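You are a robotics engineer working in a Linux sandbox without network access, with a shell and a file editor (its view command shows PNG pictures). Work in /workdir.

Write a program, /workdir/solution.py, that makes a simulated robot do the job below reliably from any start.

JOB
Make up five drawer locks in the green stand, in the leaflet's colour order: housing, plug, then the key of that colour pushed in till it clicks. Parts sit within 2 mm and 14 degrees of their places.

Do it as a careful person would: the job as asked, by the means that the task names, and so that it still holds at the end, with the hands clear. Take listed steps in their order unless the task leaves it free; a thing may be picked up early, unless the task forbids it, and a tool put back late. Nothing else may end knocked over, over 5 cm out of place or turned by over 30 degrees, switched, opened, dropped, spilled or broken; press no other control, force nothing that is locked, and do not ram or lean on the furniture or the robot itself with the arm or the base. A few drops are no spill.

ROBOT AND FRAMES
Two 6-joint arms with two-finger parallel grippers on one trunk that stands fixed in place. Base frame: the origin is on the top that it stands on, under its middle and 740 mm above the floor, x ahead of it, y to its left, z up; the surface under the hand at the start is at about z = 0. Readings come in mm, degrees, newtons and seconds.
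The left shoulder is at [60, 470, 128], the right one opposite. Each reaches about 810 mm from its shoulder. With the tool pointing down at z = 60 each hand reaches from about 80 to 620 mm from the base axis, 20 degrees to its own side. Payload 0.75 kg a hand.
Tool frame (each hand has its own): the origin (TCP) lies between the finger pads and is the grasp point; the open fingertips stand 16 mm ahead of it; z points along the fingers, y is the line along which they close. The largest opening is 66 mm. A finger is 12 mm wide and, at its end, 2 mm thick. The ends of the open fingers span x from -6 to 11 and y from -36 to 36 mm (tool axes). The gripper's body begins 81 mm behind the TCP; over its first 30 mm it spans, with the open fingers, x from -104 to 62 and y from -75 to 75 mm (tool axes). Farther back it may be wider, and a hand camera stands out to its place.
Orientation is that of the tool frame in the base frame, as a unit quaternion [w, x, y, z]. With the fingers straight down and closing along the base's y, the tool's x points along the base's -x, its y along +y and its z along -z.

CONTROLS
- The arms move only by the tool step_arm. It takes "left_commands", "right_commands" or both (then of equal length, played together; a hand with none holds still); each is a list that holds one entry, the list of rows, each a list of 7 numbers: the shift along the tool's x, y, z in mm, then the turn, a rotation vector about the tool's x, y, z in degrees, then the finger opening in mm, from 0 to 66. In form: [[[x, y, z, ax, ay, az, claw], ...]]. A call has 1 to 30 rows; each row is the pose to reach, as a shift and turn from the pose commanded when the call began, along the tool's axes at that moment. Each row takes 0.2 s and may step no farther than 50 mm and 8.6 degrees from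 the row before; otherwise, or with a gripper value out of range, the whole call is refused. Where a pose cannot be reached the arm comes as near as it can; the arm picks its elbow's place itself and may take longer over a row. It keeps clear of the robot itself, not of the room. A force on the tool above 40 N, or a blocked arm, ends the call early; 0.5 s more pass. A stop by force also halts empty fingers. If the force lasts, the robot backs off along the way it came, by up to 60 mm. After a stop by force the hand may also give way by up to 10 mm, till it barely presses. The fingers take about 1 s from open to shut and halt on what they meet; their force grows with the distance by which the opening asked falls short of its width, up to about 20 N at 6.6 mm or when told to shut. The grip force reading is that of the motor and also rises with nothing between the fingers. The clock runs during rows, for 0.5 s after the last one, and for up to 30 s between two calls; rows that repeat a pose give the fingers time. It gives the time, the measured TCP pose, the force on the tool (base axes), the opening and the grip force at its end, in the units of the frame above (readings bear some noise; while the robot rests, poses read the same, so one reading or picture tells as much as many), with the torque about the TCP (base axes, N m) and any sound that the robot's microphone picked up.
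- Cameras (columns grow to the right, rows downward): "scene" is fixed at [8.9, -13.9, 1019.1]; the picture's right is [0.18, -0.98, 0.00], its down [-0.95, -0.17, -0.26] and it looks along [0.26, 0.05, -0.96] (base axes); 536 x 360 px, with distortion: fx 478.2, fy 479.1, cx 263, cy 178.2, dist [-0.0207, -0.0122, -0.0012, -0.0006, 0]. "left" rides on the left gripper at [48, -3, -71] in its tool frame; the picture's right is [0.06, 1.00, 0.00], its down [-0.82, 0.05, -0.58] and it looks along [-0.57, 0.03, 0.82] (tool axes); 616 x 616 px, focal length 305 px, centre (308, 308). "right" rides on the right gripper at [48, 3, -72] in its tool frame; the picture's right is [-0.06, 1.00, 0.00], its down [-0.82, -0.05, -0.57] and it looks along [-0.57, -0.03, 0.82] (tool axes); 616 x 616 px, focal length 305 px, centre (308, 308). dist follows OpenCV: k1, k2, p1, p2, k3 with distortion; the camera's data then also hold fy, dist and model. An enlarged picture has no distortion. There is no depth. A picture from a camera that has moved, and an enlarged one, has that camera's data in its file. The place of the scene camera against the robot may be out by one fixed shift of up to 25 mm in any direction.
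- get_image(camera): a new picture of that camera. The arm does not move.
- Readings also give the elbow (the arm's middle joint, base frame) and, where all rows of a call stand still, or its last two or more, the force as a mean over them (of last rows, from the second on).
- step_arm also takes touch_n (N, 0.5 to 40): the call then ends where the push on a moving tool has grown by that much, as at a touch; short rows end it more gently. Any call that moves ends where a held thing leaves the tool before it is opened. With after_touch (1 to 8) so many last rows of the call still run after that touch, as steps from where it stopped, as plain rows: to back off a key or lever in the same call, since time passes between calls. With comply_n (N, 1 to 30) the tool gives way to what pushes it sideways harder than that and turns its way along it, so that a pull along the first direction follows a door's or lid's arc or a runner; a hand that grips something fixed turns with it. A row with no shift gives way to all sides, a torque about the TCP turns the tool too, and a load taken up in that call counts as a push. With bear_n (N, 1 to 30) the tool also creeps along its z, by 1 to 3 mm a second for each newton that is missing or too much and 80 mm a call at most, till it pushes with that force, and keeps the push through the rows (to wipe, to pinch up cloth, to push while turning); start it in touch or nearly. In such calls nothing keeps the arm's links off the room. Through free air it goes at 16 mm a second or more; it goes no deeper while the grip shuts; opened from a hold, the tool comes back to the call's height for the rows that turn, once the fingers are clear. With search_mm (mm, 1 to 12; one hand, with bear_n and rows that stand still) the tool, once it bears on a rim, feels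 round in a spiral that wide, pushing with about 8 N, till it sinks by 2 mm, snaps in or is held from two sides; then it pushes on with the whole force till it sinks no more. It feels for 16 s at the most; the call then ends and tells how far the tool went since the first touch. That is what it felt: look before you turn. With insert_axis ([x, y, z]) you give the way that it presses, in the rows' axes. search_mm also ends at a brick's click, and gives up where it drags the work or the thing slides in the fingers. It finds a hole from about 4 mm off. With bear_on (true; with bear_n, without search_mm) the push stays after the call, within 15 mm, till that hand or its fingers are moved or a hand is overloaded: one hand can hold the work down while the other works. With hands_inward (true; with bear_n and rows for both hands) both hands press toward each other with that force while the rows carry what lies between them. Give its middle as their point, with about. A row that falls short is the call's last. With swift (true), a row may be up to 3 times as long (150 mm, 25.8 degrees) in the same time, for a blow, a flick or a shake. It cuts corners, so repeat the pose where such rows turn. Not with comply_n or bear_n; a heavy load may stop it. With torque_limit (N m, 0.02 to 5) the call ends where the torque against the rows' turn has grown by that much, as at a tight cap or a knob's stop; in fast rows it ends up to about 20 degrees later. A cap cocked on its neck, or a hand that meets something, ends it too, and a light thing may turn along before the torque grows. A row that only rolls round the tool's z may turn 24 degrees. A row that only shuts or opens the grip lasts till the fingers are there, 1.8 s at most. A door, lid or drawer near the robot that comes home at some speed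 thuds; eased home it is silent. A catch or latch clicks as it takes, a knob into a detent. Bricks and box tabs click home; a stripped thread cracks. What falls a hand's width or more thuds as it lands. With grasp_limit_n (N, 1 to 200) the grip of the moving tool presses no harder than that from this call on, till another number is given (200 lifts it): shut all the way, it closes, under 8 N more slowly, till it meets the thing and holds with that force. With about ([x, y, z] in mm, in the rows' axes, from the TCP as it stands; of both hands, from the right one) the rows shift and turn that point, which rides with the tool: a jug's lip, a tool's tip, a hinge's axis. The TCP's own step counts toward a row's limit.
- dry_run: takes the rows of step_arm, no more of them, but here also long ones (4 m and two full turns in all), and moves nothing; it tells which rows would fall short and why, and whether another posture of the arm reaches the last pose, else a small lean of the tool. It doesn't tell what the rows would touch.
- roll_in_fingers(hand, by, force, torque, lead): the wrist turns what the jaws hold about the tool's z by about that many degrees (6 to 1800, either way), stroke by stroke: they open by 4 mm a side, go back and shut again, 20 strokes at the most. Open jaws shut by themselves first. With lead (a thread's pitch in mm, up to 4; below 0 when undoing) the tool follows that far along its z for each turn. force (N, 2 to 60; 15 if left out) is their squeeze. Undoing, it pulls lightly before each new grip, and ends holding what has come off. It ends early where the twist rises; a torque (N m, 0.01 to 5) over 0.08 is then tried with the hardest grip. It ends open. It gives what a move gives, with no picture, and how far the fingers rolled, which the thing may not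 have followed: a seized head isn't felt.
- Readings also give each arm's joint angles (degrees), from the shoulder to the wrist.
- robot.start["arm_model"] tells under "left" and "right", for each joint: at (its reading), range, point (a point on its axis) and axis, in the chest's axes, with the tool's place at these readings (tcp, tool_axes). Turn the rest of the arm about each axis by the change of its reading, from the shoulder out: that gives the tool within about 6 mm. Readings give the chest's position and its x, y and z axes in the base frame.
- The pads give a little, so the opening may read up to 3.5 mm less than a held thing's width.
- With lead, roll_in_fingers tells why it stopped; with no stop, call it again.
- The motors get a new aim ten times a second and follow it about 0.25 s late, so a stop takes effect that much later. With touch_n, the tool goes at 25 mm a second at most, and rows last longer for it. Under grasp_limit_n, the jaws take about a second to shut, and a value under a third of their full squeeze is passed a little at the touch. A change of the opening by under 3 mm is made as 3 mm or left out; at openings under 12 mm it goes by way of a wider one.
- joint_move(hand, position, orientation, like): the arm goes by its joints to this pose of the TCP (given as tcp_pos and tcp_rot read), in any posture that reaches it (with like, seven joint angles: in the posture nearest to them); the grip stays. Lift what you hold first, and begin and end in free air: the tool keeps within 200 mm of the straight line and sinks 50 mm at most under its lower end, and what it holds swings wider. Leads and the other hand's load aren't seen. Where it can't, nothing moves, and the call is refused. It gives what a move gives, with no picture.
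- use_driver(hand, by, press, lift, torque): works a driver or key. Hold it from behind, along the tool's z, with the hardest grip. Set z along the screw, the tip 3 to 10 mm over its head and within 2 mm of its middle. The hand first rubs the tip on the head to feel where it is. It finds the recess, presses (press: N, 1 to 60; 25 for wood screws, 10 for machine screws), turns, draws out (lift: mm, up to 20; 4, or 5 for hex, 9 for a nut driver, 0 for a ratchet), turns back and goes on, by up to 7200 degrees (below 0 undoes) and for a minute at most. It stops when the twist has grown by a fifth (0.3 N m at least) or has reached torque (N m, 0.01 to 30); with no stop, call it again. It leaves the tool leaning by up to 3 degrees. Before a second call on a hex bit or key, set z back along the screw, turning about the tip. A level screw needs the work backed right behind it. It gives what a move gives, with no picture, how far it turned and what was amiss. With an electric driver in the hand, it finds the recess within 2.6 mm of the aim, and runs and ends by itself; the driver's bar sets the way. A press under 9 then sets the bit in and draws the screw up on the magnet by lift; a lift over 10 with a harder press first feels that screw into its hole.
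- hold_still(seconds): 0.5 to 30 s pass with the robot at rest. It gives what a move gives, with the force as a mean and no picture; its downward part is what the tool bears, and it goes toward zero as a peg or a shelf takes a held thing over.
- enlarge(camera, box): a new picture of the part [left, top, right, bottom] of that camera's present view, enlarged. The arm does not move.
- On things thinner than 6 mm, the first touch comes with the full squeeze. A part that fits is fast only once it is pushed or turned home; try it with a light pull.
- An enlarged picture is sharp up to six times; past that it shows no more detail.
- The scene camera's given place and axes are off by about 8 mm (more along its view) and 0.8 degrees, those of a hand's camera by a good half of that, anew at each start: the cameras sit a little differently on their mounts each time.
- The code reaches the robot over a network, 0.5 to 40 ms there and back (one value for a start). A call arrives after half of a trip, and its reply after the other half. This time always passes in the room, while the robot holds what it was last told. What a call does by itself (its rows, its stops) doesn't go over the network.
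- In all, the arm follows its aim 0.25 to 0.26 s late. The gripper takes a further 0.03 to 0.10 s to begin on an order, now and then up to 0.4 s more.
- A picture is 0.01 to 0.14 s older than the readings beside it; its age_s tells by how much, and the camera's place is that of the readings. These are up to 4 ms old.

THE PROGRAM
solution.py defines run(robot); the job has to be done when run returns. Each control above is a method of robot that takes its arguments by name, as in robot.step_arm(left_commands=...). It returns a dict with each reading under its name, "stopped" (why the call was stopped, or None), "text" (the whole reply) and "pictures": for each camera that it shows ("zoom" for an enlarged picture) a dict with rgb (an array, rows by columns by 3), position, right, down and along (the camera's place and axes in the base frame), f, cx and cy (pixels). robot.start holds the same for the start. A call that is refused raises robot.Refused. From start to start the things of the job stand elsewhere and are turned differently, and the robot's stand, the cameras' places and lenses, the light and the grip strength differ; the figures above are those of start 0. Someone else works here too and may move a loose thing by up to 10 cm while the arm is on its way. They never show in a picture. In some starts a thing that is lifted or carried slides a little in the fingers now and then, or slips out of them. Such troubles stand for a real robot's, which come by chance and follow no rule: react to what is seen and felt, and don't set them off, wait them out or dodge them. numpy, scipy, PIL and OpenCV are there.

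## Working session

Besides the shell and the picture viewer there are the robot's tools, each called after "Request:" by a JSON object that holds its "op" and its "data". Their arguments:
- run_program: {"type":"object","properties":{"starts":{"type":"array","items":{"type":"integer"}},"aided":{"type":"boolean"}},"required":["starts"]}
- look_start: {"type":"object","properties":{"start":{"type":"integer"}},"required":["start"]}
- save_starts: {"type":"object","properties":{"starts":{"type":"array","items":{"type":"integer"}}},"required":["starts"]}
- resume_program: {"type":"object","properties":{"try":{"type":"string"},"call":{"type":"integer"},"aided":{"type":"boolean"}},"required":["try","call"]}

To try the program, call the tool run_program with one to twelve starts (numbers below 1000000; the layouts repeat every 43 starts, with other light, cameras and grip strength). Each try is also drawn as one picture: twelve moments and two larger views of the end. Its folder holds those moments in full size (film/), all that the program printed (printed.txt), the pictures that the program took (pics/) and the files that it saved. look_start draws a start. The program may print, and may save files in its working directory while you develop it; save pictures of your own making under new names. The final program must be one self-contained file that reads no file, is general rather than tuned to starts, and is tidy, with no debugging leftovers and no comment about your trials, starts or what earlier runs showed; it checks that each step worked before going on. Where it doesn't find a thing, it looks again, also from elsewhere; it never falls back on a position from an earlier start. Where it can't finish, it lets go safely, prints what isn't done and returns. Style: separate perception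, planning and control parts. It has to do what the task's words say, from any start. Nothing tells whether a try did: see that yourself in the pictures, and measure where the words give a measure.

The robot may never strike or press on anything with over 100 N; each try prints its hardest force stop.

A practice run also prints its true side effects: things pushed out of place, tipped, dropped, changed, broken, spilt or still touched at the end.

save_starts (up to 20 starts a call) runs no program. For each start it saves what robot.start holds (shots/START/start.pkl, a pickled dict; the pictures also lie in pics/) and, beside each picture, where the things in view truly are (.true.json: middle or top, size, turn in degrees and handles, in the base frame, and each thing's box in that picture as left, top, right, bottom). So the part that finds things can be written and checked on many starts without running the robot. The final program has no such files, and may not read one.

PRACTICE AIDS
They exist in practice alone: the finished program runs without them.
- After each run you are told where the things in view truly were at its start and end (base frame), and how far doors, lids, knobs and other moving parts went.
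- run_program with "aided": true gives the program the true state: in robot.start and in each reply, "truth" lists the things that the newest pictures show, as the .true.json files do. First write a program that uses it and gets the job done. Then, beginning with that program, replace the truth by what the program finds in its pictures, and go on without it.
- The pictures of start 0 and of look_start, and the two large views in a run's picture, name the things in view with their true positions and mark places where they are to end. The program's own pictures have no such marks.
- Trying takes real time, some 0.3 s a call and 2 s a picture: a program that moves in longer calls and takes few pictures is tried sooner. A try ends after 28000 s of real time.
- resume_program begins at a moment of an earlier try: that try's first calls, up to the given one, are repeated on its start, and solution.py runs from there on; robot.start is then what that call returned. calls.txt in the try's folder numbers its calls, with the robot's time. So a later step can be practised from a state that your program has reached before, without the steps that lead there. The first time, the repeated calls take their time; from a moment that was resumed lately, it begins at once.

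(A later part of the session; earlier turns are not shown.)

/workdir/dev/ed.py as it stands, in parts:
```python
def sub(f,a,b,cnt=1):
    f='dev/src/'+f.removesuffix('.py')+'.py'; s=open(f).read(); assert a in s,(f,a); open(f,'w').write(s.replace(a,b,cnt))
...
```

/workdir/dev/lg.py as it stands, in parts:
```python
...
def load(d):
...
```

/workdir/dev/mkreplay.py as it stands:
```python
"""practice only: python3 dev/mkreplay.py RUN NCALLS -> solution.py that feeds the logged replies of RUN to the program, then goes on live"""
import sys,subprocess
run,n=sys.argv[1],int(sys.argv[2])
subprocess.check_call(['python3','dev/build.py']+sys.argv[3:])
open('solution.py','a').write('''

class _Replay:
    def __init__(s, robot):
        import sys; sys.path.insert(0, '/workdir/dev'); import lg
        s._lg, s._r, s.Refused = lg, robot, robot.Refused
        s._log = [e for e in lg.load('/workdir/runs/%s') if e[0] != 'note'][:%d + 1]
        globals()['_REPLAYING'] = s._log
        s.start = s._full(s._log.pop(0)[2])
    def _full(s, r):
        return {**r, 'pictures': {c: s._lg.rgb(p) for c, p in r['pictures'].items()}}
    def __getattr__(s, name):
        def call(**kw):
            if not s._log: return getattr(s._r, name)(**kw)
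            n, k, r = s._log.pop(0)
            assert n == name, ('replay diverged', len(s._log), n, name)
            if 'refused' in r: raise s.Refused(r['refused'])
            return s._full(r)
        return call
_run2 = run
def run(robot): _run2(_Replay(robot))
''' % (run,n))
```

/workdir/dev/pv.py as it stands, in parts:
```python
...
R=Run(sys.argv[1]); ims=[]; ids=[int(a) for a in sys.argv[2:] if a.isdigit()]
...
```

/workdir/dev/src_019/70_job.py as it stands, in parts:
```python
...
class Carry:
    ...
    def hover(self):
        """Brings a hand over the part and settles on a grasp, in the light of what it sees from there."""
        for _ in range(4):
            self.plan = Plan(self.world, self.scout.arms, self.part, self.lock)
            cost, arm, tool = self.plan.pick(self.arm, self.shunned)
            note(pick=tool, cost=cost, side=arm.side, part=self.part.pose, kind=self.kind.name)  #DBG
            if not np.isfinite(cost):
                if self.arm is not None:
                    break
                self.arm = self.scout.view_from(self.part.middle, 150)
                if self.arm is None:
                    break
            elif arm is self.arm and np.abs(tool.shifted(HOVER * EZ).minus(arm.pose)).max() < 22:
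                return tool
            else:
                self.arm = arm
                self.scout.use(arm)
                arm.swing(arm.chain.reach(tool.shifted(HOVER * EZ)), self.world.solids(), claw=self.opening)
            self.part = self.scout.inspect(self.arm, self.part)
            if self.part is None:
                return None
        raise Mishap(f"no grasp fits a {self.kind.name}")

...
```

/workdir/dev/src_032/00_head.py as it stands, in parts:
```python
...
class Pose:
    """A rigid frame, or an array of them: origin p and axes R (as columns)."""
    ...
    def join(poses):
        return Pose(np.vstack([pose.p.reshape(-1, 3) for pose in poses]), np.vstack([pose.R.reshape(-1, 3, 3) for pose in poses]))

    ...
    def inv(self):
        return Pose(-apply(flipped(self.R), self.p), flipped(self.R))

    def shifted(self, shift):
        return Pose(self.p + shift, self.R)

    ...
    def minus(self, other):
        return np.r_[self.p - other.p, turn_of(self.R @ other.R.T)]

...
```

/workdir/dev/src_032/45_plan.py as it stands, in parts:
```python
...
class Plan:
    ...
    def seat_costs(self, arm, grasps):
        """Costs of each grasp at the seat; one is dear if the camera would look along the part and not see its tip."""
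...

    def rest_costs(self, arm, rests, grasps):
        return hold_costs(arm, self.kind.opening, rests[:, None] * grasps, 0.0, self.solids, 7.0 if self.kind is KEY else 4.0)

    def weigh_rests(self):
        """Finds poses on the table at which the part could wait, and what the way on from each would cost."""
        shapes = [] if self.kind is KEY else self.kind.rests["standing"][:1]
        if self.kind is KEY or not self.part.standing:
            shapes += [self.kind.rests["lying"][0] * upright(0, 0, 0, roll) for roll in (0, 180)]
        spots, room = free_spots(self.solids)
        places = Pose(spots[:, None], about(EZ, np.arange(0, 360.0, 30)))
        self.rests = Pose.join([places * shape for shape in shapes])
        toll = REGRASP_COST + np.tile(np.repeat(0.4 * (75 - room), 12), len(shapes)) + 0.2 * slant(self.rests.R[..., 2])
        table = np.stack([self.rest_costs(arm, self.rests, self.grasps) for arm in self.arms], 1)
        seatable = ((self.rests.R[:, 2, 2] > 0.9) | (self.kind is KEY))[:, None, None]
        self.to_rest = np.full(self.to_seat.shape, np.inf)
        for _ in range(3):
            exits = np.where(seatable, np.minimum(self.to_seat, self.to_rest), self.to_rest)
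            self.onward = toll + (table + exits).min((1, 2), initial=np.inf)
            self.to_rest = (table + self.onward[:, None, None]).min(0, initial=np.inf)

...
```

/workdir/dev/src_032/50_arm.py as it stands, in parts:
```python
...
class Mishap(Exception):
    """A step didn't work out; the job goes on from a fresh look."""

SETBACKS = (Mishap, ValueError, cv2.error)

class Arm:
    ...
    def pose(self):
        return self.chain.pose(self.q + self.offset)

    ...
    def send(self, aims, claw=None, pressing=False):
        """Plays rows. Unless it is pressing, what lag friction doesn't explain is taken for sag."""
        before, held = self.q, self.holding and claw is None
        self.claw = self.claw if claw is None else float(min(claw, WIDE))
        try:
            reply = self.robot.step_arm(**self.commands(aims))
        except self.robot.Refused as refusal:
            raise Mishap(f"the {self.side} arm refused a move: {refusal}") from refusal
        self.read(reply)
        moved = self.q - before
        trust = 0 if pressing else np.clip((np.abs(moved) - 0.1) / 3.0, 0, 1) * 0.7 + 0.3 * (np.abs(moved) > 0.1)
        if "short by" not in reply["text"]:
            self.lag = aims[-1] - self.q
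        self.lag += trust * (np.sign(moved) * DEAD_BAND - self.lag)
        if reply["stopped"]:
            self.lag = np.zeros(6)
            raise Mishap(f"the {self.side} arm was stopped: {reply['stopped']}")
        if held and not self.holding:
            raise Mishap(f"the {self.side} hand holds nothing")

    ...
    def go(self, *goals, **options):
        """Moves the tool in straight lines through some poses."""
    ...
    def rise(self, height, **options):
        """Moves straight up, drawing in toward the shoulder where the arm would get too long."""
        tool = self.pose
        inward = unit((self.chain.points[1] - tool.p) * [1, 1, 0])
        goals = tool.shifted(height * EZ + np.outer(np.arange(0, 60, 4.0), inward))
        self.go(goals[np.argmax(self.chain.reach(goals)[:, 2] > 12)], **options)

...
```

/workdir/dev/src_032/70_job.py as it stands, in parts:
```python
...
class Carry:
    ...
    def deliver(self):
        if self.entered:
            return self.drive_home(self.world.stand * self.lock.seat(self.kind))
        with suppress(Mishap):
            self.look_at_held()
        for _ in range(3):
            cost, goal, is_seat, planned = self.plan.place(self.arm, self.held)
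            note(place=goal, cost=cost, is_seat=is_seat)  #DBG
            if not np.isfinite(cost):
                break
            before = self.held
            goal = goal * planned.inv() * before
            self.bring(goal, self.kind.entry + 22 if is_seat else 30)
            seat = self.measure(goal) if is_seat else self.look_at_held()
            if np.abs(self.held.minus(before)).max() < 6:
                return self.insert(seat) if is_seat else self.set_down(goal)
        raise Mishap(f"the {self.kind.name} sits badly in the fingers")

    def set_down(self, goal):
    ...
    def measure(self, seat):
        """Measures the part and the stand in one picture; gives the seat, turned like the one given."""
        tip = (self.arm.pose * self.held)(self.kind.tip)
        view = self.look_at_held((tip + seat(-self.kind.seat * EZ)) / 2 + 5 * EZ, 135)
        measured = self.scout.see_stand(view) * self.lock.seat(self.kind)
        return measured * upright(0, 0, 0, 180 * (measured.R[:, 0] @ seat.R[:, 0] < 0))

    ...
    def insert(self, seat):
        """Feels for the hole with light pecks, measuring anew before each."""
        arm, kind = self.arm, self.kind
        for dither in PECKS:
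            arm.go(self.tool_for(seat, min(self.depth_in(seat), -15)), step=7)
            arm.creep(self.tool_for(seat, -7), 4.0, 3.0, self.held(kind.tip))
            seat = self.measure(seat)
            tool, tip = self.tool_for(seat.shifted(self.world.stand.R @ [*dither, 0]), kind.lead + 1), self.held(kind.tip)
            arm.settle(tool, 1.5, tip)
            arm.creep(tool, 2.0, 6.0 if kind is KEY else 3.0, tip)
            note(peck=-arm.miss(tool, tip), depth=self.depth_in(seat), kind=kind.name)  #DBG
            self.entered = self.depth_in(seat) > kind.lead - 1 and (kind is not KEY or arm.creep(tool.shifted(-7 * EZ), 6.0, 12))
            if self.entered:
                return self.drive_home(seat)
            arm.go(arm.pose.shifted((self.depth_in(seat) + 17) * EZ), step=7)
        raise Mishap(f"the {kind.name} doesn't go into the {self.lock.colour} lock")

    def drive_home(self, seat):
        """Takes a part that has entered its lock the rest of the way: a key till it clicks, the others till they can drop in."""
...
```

```bash
cd /workdir && export OMP_NUM_THREADS=1 OPENBLAS_NUM_THREADS=1; cat dev/ed.py; python3 - <<'E'
import sys; sys.path.insert(0,'dev'); from ed import *
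sub('70_job.py','''        for _ in range(3):
            cost, goal, is_seat, planned''','''        for _ in range(4):
            cost, goal, is_seat, planned''')
sub('70_job.py','''            if np.abs(self.held.minus(before)).max() < 6:
                return self.insert(seat) if is_seat else self.set_down(goal)
        raise Mishap(f"the {self.kind.name} sits badly in the fingers")
''','''            if self.has_slid(before):
                continue
            if not is_seat:
                return self.set_down(goal)
            seat = self.insert(seat)
            if seat is not None:
                return self.drive_home(seat)
        raise Mishap(f"the {self.kind.name} sits badly in the fingers")

    def has_slid(self, before):
        return np.abs(self.held.minus(before)).max() > 6
''')
sub('70_job.py','''        """Feels for the hole with light pecks, measuring anew before each."""
        arm, kind = self.arm, self.kind
''','''        """Feels for the hole with light pecks, measuring anew before each.

        Gives the seat once the part has entered, or None if it has turned so far in the fingers that it must be taken anew.
        """
        arm, kind, before = self.arm, self.kind, self.held
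''')
sub('70_job.py','''            seat = self.measure(seat)
            tool, tip =''','''            seat = self.measure(seat)
            if self.has_slid(before) and not self.plan.can_seat(arm, self.held):
                arm.rise(20)
                return None
            tool, tip =''')
sub('70_job.py','''            if self.entered:
                return self.drive_home(seat)
            arm.go(arm.pose.shifted((self.depth_in''','''            if self.entered:
                return seat
            arm.go(arm.pose.shifted((self.depth_in''')
sub('45_plan.py','''    def rest_costs(self, arm''','''    def can_seat(self, arm, held):
        return np.isfinite(self.seat_costs(arm, Pose.join([held.inv()]))).any()

    def rest_costs(self, arm''')
sub('50_arm.py','SETBACKS = (Mishap, ValueError, cv2.error)','SETBACKS = (Mishap, ValueError, LookupError, cv2.error)')
E
sed -n '650,664p' runs/033_start56/calls.txt | cut -c1-160; python3 dev/mkreplay.py 033_start56 659
```

```text
def sub(f,a,b,cnt=1):
    f='dev/src/'+f.removesuffix('.py')+'.py'; s=open(f).read(); assert a in s,(f,a); open(f,'w').write(s.replace(a,b,cnt))
def between(f,a,b,new):
    f='dev/src/'+f.removesuffix('.py')+'.py'; s=open(f).read(); i=s.index(a); j=s.index(b,i) if b else len(s); open(f,'w').write(s[:i]+new+s[j:])
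650 850.0 s step_arm
651 851.0 s step_arm
652 851.9 s step_arm
653 852.9 s step_arm
654 853.8 s step_arm
655 854.8 s step_arm
656 856.1 s step_arm
657 857.0 s step_arm
658 858.0 s step_arm
659 858.9 s step_arm
660 859.9 s step_arm
661 859.9 s enlarge
662 863.3 s step_arm
663 864.3 s step_arm
664 865.2 s step_arm
```

Request:
{"op": "resume_program", "data": {"try": "033_start56", "call": 659}}

```text
start 56: the program ran to its end; ended at 889 s after 8 calls; force stops 0; side effects: dl key1 is still touched; picture: runs/034_start56/film.png
truly, at the start (base frame, mm): drawer lock housing middle [334.0, 55.0, 12.0], turned 8.0 degrees; green-capped plug middle [296.0, 418.0, 17.0], turned -99.0 degrees; drawer lock housing middle [169.0, -37.0, 12.0], turned 33.0 degrees; blue-capped plug middle [185.0, 380.0, 17.0], turned 80.0 degrees; drawer lock housing middle [220.0, 183.0, 24.0], turned 138.0 degrees; white-capped plug middle [232.0, -61.0, 17.0], turned 104.0 degrees; drawer lock housing middle [262.0, 363.0, 12.0], turned 159.0 degrees; red-capped plug middle [159.0, 233.0, 17.0], turned 65.0 degrees; drawer lock housing middle [160.0, 164.0, 12.0], turned -136.0 degrees; yellow-capped plug middle [405.0, 172.0, 17.0], turned -99.0 degrees; green key middle [272.0, -338.0, 31.0], turned -52.0 degrees; blue key middle [338.0, -422.0, 31.0], turned -52.0 degrees; red key middle [249.0, -309.0, 31.0], turned -52.0 degrees; plug holder middle [335.0, 260.0, 12.0], turned -90.0 degrees; shell board middle [234.0, 250.0, 6.0], turned -84.0 degrees; leaflet middle [556.0, 20.0, 133.0], turned -88.0 degrees
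truly, at the end (base frame, mm): green-capped plug middle [265.0, 70.0, 34.0], turned -89.0 degrees; blue-capped plug middle [265.0, 20.0, 34.0], turned 92.0 degrees; drawer lock housing middle [265.0, 20.0, 35.0], turned -90.0 degrees; drawer lock housing middle [265.0, 70.0, 35.0], turned -90.0 degrees; yellow-capped plug middle [265.0, -130.0, 34.0], turned -91.0 degrees; green key middle [265.0, 70.0, 50.0], turned -89.0 degrees; blue key middle [262.0, 20.0, 83.0], turned 92.0 degrees; red key middle [251.0, -310.0, 31.0], turned -51.0 degrees; shell board middle [234.0, 250.0, 6.0], turned -84.0 degrees; plug holder middle [335.0, 260.0, 12.0], turned -90.0 degrees; leaflet middle [556.0, 20.0, 133.0], turned -88.0 degrees; key holder middle [295.0, -367.0, 16.0], turned -51.0 degrees
the right arm was stopped: stopped in row 1 (right hand): the held thing left the tool; the commanded pose is now the measured one
the right arm was stopped: stopped in row 11 (right hand): the held thing left the tool; the commanded pose is now the measured one
the right arm fell short
the right arm fell short
the right arm fell short
the right arm fell short
the right arm fell short
the right arm fell short
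the right arm refused a move: row 1 steps farther than a row can; nothing moved
the right arm refused a move: row 1 steps farther than a row can; nothing moved
the right arm refused a move: row 1 steps farther than a row can; nothing moved
the right arm refused a move: row 1 steps farther than a row can; nothing moved
the right arm refused a move: row 1 steps farther than a row can; nothing moved
the right arm refused a move: row 1 steps farther than a row can; nothing moved
the right arm refused a move: row 1 steps farther than a row can; nothing moved
Not done: the key of the blue lock, the key of the white lock, the key of the red lock, the key of the yellow lock
```

```bash
cd /workdir && export OMP_NUM_THREADS=1 OPENBLAS_NUM_THREADS=1; python3 dev/tl.py 034_start56 | tail -32 | cut -c1-420; tail -12 runs/034_start56/calls.txt
```

```text
1002 c414 t534 PICK plug l c51 (407.7 167.7 33.0) lean19 2nd62(0.5 -0.1 -0.0) g(-0.1 -0.5 -0.5) H68 SEAT c61 H67 S67 H68 S68 peck13.0(0.5 -0.0) drv7.0 S61 IN68/71(0.9 0.5 -1.9 -1.0) 
1083 c454 t577 PICK key r c7 (271.9 -340.5 59.0) lean9 S84 saw[kr76/36 kg83/0 kw77/36] 
1114 c457 t586 PICK key r c-4 (271.5 -340.5 59.0) lean10 2nd66(0.3 0.0 -0.1) g(-0.4 -0.1 1.2) STOP stopped in row 1 (right hand): the held thing left the tool; 
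1145 !!the right arm was stopped: stopped in row 1 (right hand): the held thing left the tool; the commanded pose is now the measured one 
1227 SURVEY 5 parts 3 boards 
1228 c495 t617 PICK key r c8 (271.9 -340.9 59.0) lean10 S71 saw[kw78/35 kg77/1 kr77/38] 
1258 c497 t645 PICK key r c-3 (271.3 -339.6 59.0) lean9 2nd63(-0.8 1.3 -2.2) g(0.5 0.1 0.8) H72 SEAT c4 H61 S58 H64 S56 peck10.4(-1.2 -0.7) <snap> drv-1.5 S57 IN71/67(-0.5 0.4 -0.8 1.0) 
1325 c530 t682 PICK key r c6 (339.0 -424.8 59.0) lean3 S77 saw[ky75/36 kb79/1] 
1341 c532 t689 PICK key r c-8 (338.7 -425.4 59.0) lean1 2nd60(0.3 -0.3 -1.4) g(-0.4 -0.1 -1.7) H61(-0.3 -1.3 1.0 -3.9 0.2 1.0) SEAT c6 STOP stopped in row 11 (right hand): the held thing left the tool 
1375 !!the right arm was stopped: stopped in row 11 (right hand): the held thing left the tool; the commanded pose is now the measured one 
1478 SURVEY 4 parts 3 boards 
1479 c571 t720 PICK key l cinf (389.8 -385.8 7.7) lean87 S86 saw[kb86/3] 
1487 c573 t752 PICK key l cinf (392.3 -384.1 8.6) lean91 DRAG r c-65 lean0(8.8 44.1) S72 saw[kb69/1] 
1497 c575 t755 PICK key l cinf (392.3 -384.9 7.7) lean87 DRAG r c-84 lean0(8.8 44.1) press(1.2 -0.0 4.8)15N dr(5.6 7.1 2.5)12N dr(4.5 27.2 0.5)-0N dr(8.9 32.3 -1.2)1N dr(10.4 45.2 -2.1)0N 
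1527 c591 t774 PICK key l cinf (402.7 -339.6 7.7) lean87 saw[kb76/46] 
1538 c593 t776 PICK key r c134 (402.5 -385.7 1.5) lean55 S88 saw[kb65/5 p-33/52] 
1552 c595 t784 PICK key r c60 (402.5 -381.7 4.4) lean42 S84 saw[kb77/4] 
1563 c598 t793 PICK key r c32 (403.5 -384.6 2.5) lean44 2nd56(-0.3 -0.4 -3.2) g(-0.5 -0.3 1.5) H54 SEAT c27 H58(1.6 0.1 -3.5 0.5 -2.0 0.2) S69 H65 S67 peck-0.9(0.8 1.0) H64 S65 peck7.2(-0.1 -0.6) H62(-2.4 -0.1 3.1 1.9 14.2 2.3) S69 REST(100.0 -142.0 3.0) c151 
1671 !!the right arm fell short 
1673 !!the right arm fell short 
1675 !!the right arm fell short 
1677 !!the right arm fell short 
1679 !!the right arm fell short 
1681 !!the right arm fell short 
1683 !!the right arm refused a move: row 1 steps farther than a row can; nothing moved 
1685 !!the right arm refused a move: row 1 steps farther than a row can; nothing moved 
1687 !!the right arm refused a move: row 1 steps farther than a row can; nothing moved 
1689 !!the right arm refused a move: row 1 steps farther than a row can; nothing moved 
1690 c663 t858 PICK key r c4 (295.6 -369.3 59.0) lean2 
1693 !!the right arm refused a move: row 1 steps farther than a row can; nothing moved 
1695 !!the right arm refused a move: row 1 steps farther than a row can; nothing moved 
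1697 !!the right arm refused a move: row 1 steps farther than a row can; nothing moved 
648 848.1 s step_arm
649 849.1 s step_arm
650 850.0 s step_arm
651 851.0 s step_arm
652 851.9 s step_arm
653 852.9 s step_arm
654 853.8 s step_arm
655 854.8 s step_arm
656 856.1 s step_arm
657 857.0 s step_arm
658 858.0 s step_arm
659 858.9 s step_arm
```

```bash
cd /workdir && export OMP_NUM_THREADS=1 OPENBLAS_NUM_THREADS=1; python3 - <<'E'
import sys; sys.path.insert(0,'dev'); from ed import *
sub('50_arm.py','''        except self.robot.Refused as refusal:
''','''        except self.robot.Refused as refusal:
            self.lag = np.zeros(6)
''')
E
python3 dev/mkreplay.py 033_start56 645
```

```text
(no output)
```

Request:
{"op": "resume_program", "data": {"try": "033_start56", "call": 645}}

```text
start 56: the program ran to its end; ended at 1148 s after 216 calls; force stops 0; side effects: none; picture: runs/035_start56/film.png
truly, at the start (base frame, mm): drawer lock housing middle [334.0, 55.0, 12.0], turned 8.0 degrees; green-capped plug middle [296.0, 418.0, 17.0], turned -99.0 degrees; drawer lock housing middle [169.0, -37.0, 12.0], turned 33.0 degrees; blue-capped plug middle [185.0, 380.0, 17.0], turned 80.0 degrees; drawer lock housing middle [220.0, 183.0, 24.0], turned 138.0 degrees; white-capped plug middle [232.0, -61.0, 17.0], turned 104.0 degrees; drawer lock housing middle [262.0, 363.0, 12.0], turned 159.0 degrees; red-capped plug middle [159.0, 233.0, 17.0], turned 65.0 degrees; drawer lock housing middle [160.0, 164.0, 12.0], turned -136.0 degrees; yellow-capped plug middle [405.0, 172.0, 17.0], turned -99.0 degrees; green key middle [272.0, -338.0, 31.0], turned -52.0 degrees; blue key middle [338.0, -422.0, 31.0], turned -52.0 degrees;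 red key middle [249.0, -309.0, 31.0], turned -52.0 degrees; plug holder middle [335.0, 260.0, 12.0], turned -90.0 degrees; shell board middle [234.0, 250.0, 6.0], turned -84.0 degrees; leaflet middle [556.0, 20.0, 133.0], turned -88.0 degrees
truly, at the end (base frame, mm): drawer lock housing middle [265.0, -80.0, 35.0], turned -90.0 degrees; green-capped plug middle [265.0, 70.0, 34.0], turned -89.0 degrees; drawer lock housing middle [265.0, -130.0, 35.0], turned -90.0 degrees; blue-capped plug middle [265.0, 20.0, 34.0], turned 90.0 degrees; drawer lock housing middle [265.0, 20.0, 35.0], turned -90.0 degrees; white-capped plug middle [265.0, -30.0, 34.0], turned -89.0 degrees; drawer lock housing middle [265.0, 70.0, 35.0], turned -90.0 degrees; red-capped plug middle [265.0, -80.0, 34.0], turned 92.0 degrees; drawer lock housing middle [265.0, -30.0, 35.0], turned -90.0 degrees; yellow-capped plug middle [265.0, -130.0, 34.0], turned -92.0 degrees; green key middle [265.0, 70.0, 50.0], turned -89.0 degrees; blue key middle [266.0, 20.0, 50.0], turned 90.0 degrees; white key middle [265.0, -30.0, 50.0], turned 91.0 degrees; red key middle [265.0, -80.0, 50.0], turned -87.0 degrees; yellow key middle [265.0, -130.0, 50.0], turned 89.0 degrees; key holder middle [295.0, -368.0, 16.0], turned -51.0 degrees
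the right arm was stopped: stopped in row 1 (right hand): the held thing left the tool; the commanded pose is now the measured one
the right arm was stopped: stopped in row 11 (right hand): the held thing left the tool; the commanded pose is now the measured one
the right arm was stopped: stopped in row 5 (right hand): the held thing left the tool; the commanded pose is now the measured one
All five locks are made up.
```

```bash
cd /workdir && export OMP_NUM_THREADS=1 OPENBLAS_NUM_THREADS=1; python3 dev/tl.py 035_start56 | sed -n '/^1563/,$p' | fold -w 220 | head -30
```

```text
1563 c598 t793 PICK key r c32 (403.5 -384.6 2.5) lean44 2nd56(-0.3 -0.4 -3.2) g(-0.5 -0.3 1.5) H54 SEAT c27 H58(1.6 0.1 -3.5 0.5 -2.0 0.2) S69 H65 S67 peck-0.9(0.8 1.0) H64 S65 peck7.2(-0.1 -0.6) H60(-2.3 -0.1 3.1 2.0 14
.1 2.4) S67 REST(100.0 -142.0 3.0) c152 H67 down(-0.1 -5.0 0.3) 
1680 c657 t890 PICK key r c60 (100.0 -147.1 2.9) lean41 saw[kb77/1] 
1691 c659 t891 PICK key r c50 (100.4 -146.1 2.5) lean44 2nd57(-0.3 -0.3 -1.4) g(-0.3 -0.8 1.7) H64 SEAT c34 H55(-3.2 0.2 5.8 0.4 17.2 -0.1) S65 REST(100.0 -142.0 3.0) c135 H56(2.4 -0.2 -4.8 -0.8 -11.3 0.0) SEAT c73 H53(-
0.4 -0.0 1.5 3.5 -4.1 2.6) S66 H58(1.2 -0.2 -2.6 -3.1 -1.7 -2.5) S62 peck0.1(0.7 1.0) H54 S66 peck5.7(0.1 0.4) <snap> drv0.8 S44 IN66/68(-2.2 0.2 -1.0 -1.6) 
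1798 c710 t955 PICK key r c4 (295.6 -369.3 59.0) lean2 S80 saw[kw80/0 ky77/36] 
1821 c712 t962 PICK key r c-5 (295.7 -369.7 59.0) lean2 2nd64(0.6 0.4 -0.9) g(-0.5 -0.3 -0.5) H66 SEAT c4 H61 S49 H66 S51 peck7.6(-0.2 -0.8) <snap> drv1.3 S48 IN65/64(0.2 0.1 1.2 -1.5) 
1890 c746 t1001 PICK key r c5 (250.2 -313.3 59.0) lean2 S79 saw[kr74/1 h-30/44] 
1908 c748 t1008 PICK key r c-7 (251.2 -313.4 59.0) lean1 2nd66(0.3 0.1 -0.4) g(-0.1 -0.3 -0.4) STOP stopped in row 5 (right hand): the held thing left the tool; 
1932 !!the right arm was stopped: stopped in row 5 (right hand): the held thing left the tool; the commanded pose is now the measured one 
2009 SURVEY 2 parts 3 boards 
2010 c782 t1031 PICK key r c5 (251.0 -314.4 59.0) lean2 S74 saw[kr78/2] 
2026 c784 t1057 PICK key r c-7 (250.4 -312.8 59.0) lean2 2nd58(-0.7 0.8 -2.6) g(-0.4 0.4 -0.7) H81 SEAT c3 H74 S47 H75 S48 peck6.7(-1.0 -0.1) <snap> drv-3.6 S46 IN69/73(-0.5 0.3 -1.4 0.6) 
2099 c820 t1093 PICK key r c7 (319.5 -397.6 59.0) lean4 S78 saw[ky80/1 k-36/36] 
2117 c822 t1100 PICK key r c-7 (318.5 -398.1 59.0) lean2 2nd66(0.6 0.1 -1.3) g(0.7 -0.2 0.4) H54 SEAT c3 H63 S57 H66 S56 peck7.7(-0.8 0.1) <snap> drv-0.6 S49 IN69/72(-0.7 0.0 -1.2 0.6) 
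```

```bash
cd /workdir && export OMP_NUM_THREADS=1 OPENBLAS_NUM_THREADS=1; cat dev/pv.py; cat dev/an.py; python3 - <<'E'
import sys; sys.path.insert(0,'dev'); import lg, numpy as np
L=lg.load('/workdir/runs/035_start56')
for i,e in enumerate(L):
    if 1690<=i<=1800 and e[0]=='note' and ('held' in e[1]):
        k=e[1]; R=k['held'][2]; print(i,'held',np.round(k['held'][1],1),'lean',round(np.degrees(np.arccos(-R[2,2])),1),round(k['score'],2),k['count'])
E
```

```text
# show the pictures before given note indices with the fitted models
from an import *
R=Run(sys.argv[1]); ims=[]; ids=[int(a) for a in sys.argv[2:] if a.isdigit()]
for i in ids:
    v=R.view(i); im=np.clip(v.rgb[:,:,::-1]*1.3,0,255).astype(np.uint8); im[v.hidden>0]//=2
    j=i
    while 'cam' not in R.log[j][1]: j-=1
    j+=1; kind=None
    for k in range(j,0,-1):
        if R.log[k][0]=='note' and 'pick' in R.log[k][1]: kind=KN[R.log[k][1]['kind']]; break
    def dr(kind,p,seated=False,col=(0,255,255)):
        if '-n' not in sys.argv: draw(v,placed(kind.model(1.5,seated=seated)(p.inv()(v.camera.p)),p),im,col)
    st=None
    while j<len(R.log) and R.log[j][0]=='note':
        kw=R.log[j][1]; j+=1
        if 'found' in kw:
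            for k,c,p,s in kw['found']: dr(KN[k],p)
            dr(kind,kw['inspected'],col=(255,0,255))
        if 'second' in kw: dr(kind,kw['second'])
        if 'held' in kw: dr(kind,v.tool*kw['held'])
        if 'refit' in kw and abs(kw['refit'].p[2]-44)<6: st=kw['refit']; draw(v,placed(stand_model()(st.inv()(v.camera.p)),st),im,(255,255,0))
        if 'seated' in kw and st: dr(KN[kw['kind']],st*kw['seated'],True)
    cv2.putText(im,str(i),(5,25),0,.8,(0,0,255),2); ims.append(im)
mont(ims,min(len(ims),3 if len(ims)!=4 else 2) if len(ims)<7 else 4,'view/m1.png',.8 if len(ims)<7 else .65)
from tools import *
import pickle,time
def unplain(x):
    if isinstance(x,tuple) and len(x)==3 and isinstance(x[0],str) and x[0]=='POSE': return Pose(x[1],x[2])
    if isinstance(x,(list,tuple)): return type(x)(unplain(a) for a in x)
    if isinstance(x,dict): return {k:unplain(a) for k,a in x.items()}
    return x
KN={k.name:k for k in KINDS}
def mk(n,p,c,sc):
    P=Part(KN[n],p,dict.fromkeys(COLOURS,0.),sc); P.colour=c; return P
class Run:
    def __init__(s,d):
        s.d=d if d.startswith('runs') else 'runs/'+d; s.log=[(n,unplain(kw),r) for n,kw,r in lg.load(s.d)]; s.start=int(s.d.split('start')[1])
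    def notes(s,key): return [(i,kw) for i,(n,kw,r) in enumerate(s.log) if n=='note' and key in kw]
    def view(s,i):
        while not (s.log[i][0]=='note' and 'cam' in s.log[i][1]): i-=1
        kw=s.log[i][1]; v=vw(list(s.log[i-1][2]['pictures'].values())[0]); v.camera=kw['cam']; tool=kw['tool']; v.tool=tool
        if 'gains' in kw: v.rgb=cv2.transform(v.rgb,np.diag(kw['gains']))
        for side in (1,-1):
            for c in (FINGER_CORNERS,FINGER_ROOT): v.hide(tool(finger_points(c,kw['width'],side)))
        m=2*int(0.25*v.scale(tool(FINGERTIP)))+3; v.hidden=cv2.dilate(v.hidden,np.ones((m,m),np.uint8)); return v
    def truth(s):
        T={}
        L=[t for n,kw,r in s.log for t in r.get('truth',[])]
        if not L:
            for k in (s.start%43,s.start%43+43):
                for f in glob.glob('shots/%d/pics/*.true.json'%k): L+=json.load(open(f))['things']
        for t in L: T.setdefault((t['name'],tuple(np.round(np.array(t['centre'])/8))),t)
        return list(T.values())
    def survey(s,k=0):
        W=World([(60,470,0),(60,-470,0)]); i,kw=s.notes('surveyed')[k]; W.stand=kw['stand']; W.boards=kw['boards']; l=s.notes('leaflet')[-1][1]; W.leaflet=l['leaflet']
        W.locks=[Lock(j,c) for j,c in enumerate(l['order'])]
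        lo=s.notes('surveyed')[k-1][0] if k else 0
        V=[s.view(j) for j,_ in s.notes('tile') if lo<j<i]
        for v in V: v.hide(W.leaflet(rectangle(LEAFLET_HALF_WIDTH + 4, LEAFLET_HEIGHT / 2, 0, 30)[:, :3] + EY * (LEAFLET_HEIGHT / 2 - 3)))
        return W,V,[(mk(n,p,c,sc),Fit(p,sc,ct)) for n,c,p,sc,ct in kw['surveyed']]
def name_of(p): return 'drawer lock housing' if p.kind is HOUSING else p.colour+('-capped plug' if p.kind is PLUG else ' key')
def compare(found,T,verbose=True):
    T=[t for t in T if 'housing' in t['name'] or 'capped' in t['name'] or t['name'].endswith(' key')]; used=set(); out=[]; good=[]
    for p,f in found:
        c=[(np.linalg.norm(p.middle-t['centre']),j) for j,t in enumerate(T) if t['name']==name_of(p)]
        d,j=min(c) if c else (99,-1)
        if d<12 and j not in used and p.standing==(T[j]['tilt']<20): used.add(j); good.append((f.score,f.evidence,d,p.kind.name[0]+('' if p.standing else '_')))
        else: out.append('FALSE %s %s %s tilt%.0f s%.2f e%.0f'%(p.kind.name,p.colour,p.middle.round(),slant(p.pose.R[:,2]),f.score,f.evidence))
    out+=['MISS %s %s t%d'%(t['name'],t['centre'],t['tilt']) for j,t in enumerate(T) if j not in used]
    return ' '.join('%s%.0f/%.0f'%(k,100*s,e) for s,e,d,k in sorted(good)[:15])+' maxd %.1f'%max([g[2] for g in good]+[0]),out
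def show(V,found,W,sc=0.45,cols=6,spots=False):
    ims=[]
    for v in V:
        im=np.clip(v.rgb[:,:,::-1]*1.25,0,255).astype(np.uint8); n=0
        for p,f in found:
            if v.shows(v.project(p.middle)): n+=1; im=draw(v,placed(p.kind.model(1.5)(p.pose.inv()(v.camera.p)),p.pose),im)
        for b in W.boards: im=draw(v,placed(board_model(b.p[2])(b.inv()(v.camera.p)),b),im,(255,255,0))
        if spots:
            for s,uv,_ in busy_spots(v,W): n+=1; cv2.circle(im,tuple(uv.astype(int)),8,(0,0,255),2); cv2.putText(im,'%.0f'%(s*1000),tuple(uv.astype(int)+12),0,1,(0,0,255),2)
            v.forget()
        if n: ims.append(im)
    mont(ims,cols,'view/m1.png',sc)
if __name__=='__main__':
    R=Run(sys.argv[1]); W,V,F=R.survey(); g,o=compare(F,R.truth()); print(g); print('\n'.join(o))
    print([kw['first'] for i,kw in R.notes('first')],R.notes('calibrated')[0][1],[kw['board'] for i,kw in R.notes('board')],len(R.notes('spot')))
    show(V,F,W,0.5,6,True)
1718 held [-11.7  -0.2   5.6] lean 48.3 0.64 233
1723 held [-14.9   0.   11.3] lean 65.6 0.55 237
1729 held [-12.5  -0.2   6.5] lean 54.3 0.56 221
1734 held [-13.   -0.3   8. ] lean 50.1 0.53 235
1739 held [-11.7  -0.4   5.4] lean 48.4 0.58 226
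1766 held [-10.8  -0.1   3.7] lean 46.9 0.54 223
```

```bash
cd /workdir && export OMP_NUM_THREADS=1 OPENBLAS_NUM_THREADS=1; python3 dev/pv.py 035_start56 1718 1723 1729 1734 1739 1766 && echo ok
```

```text
ok
```

View /workdir/view/m1.png

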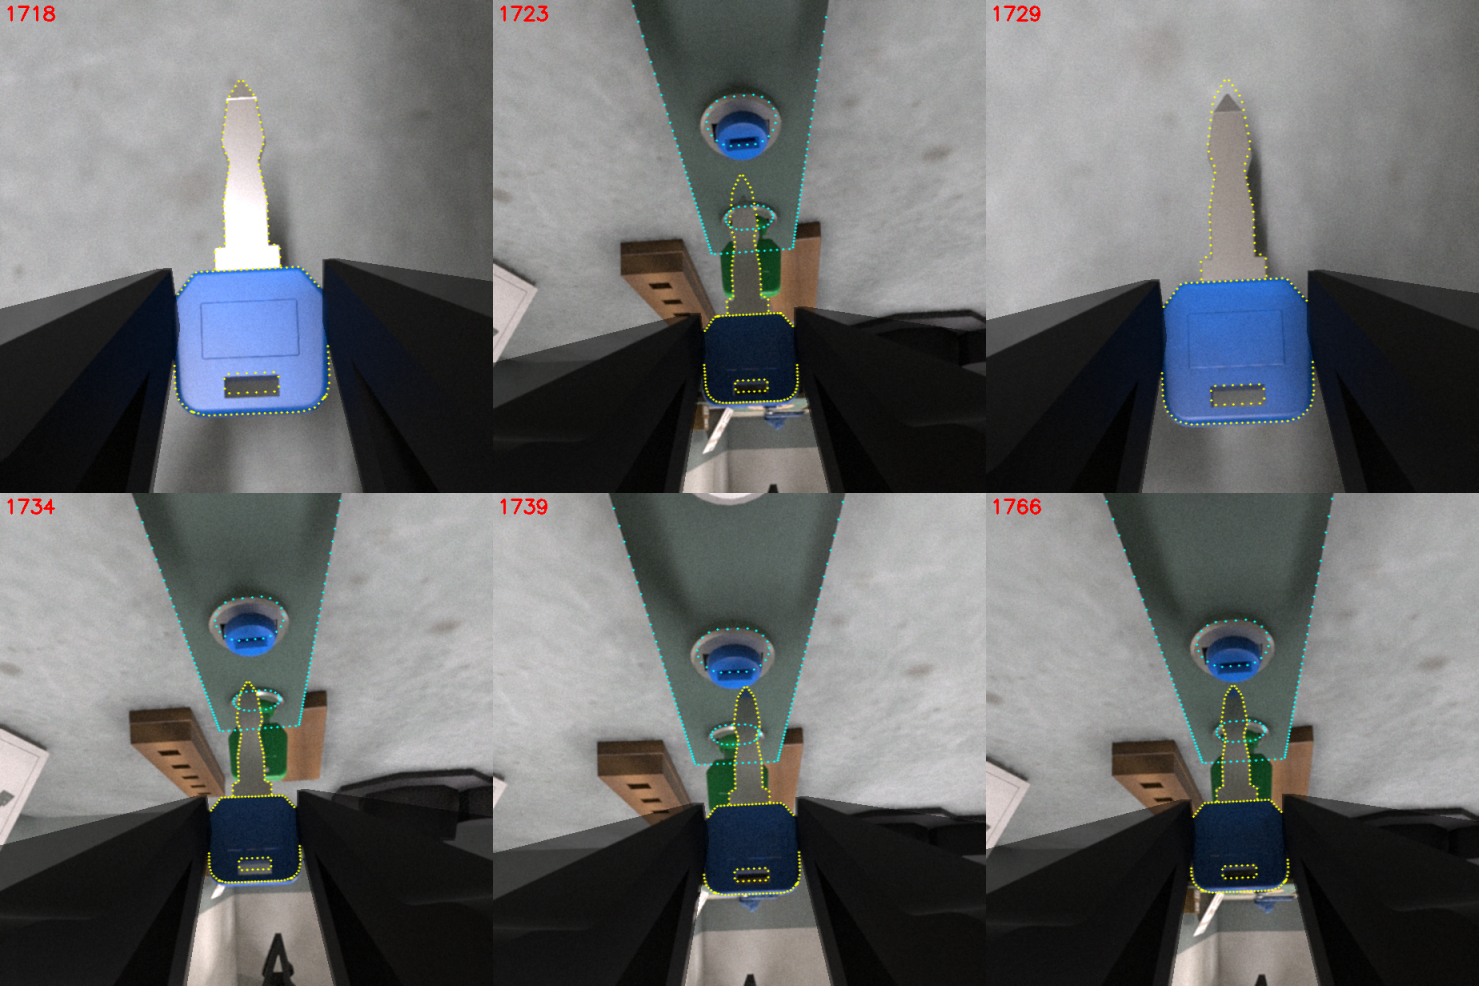

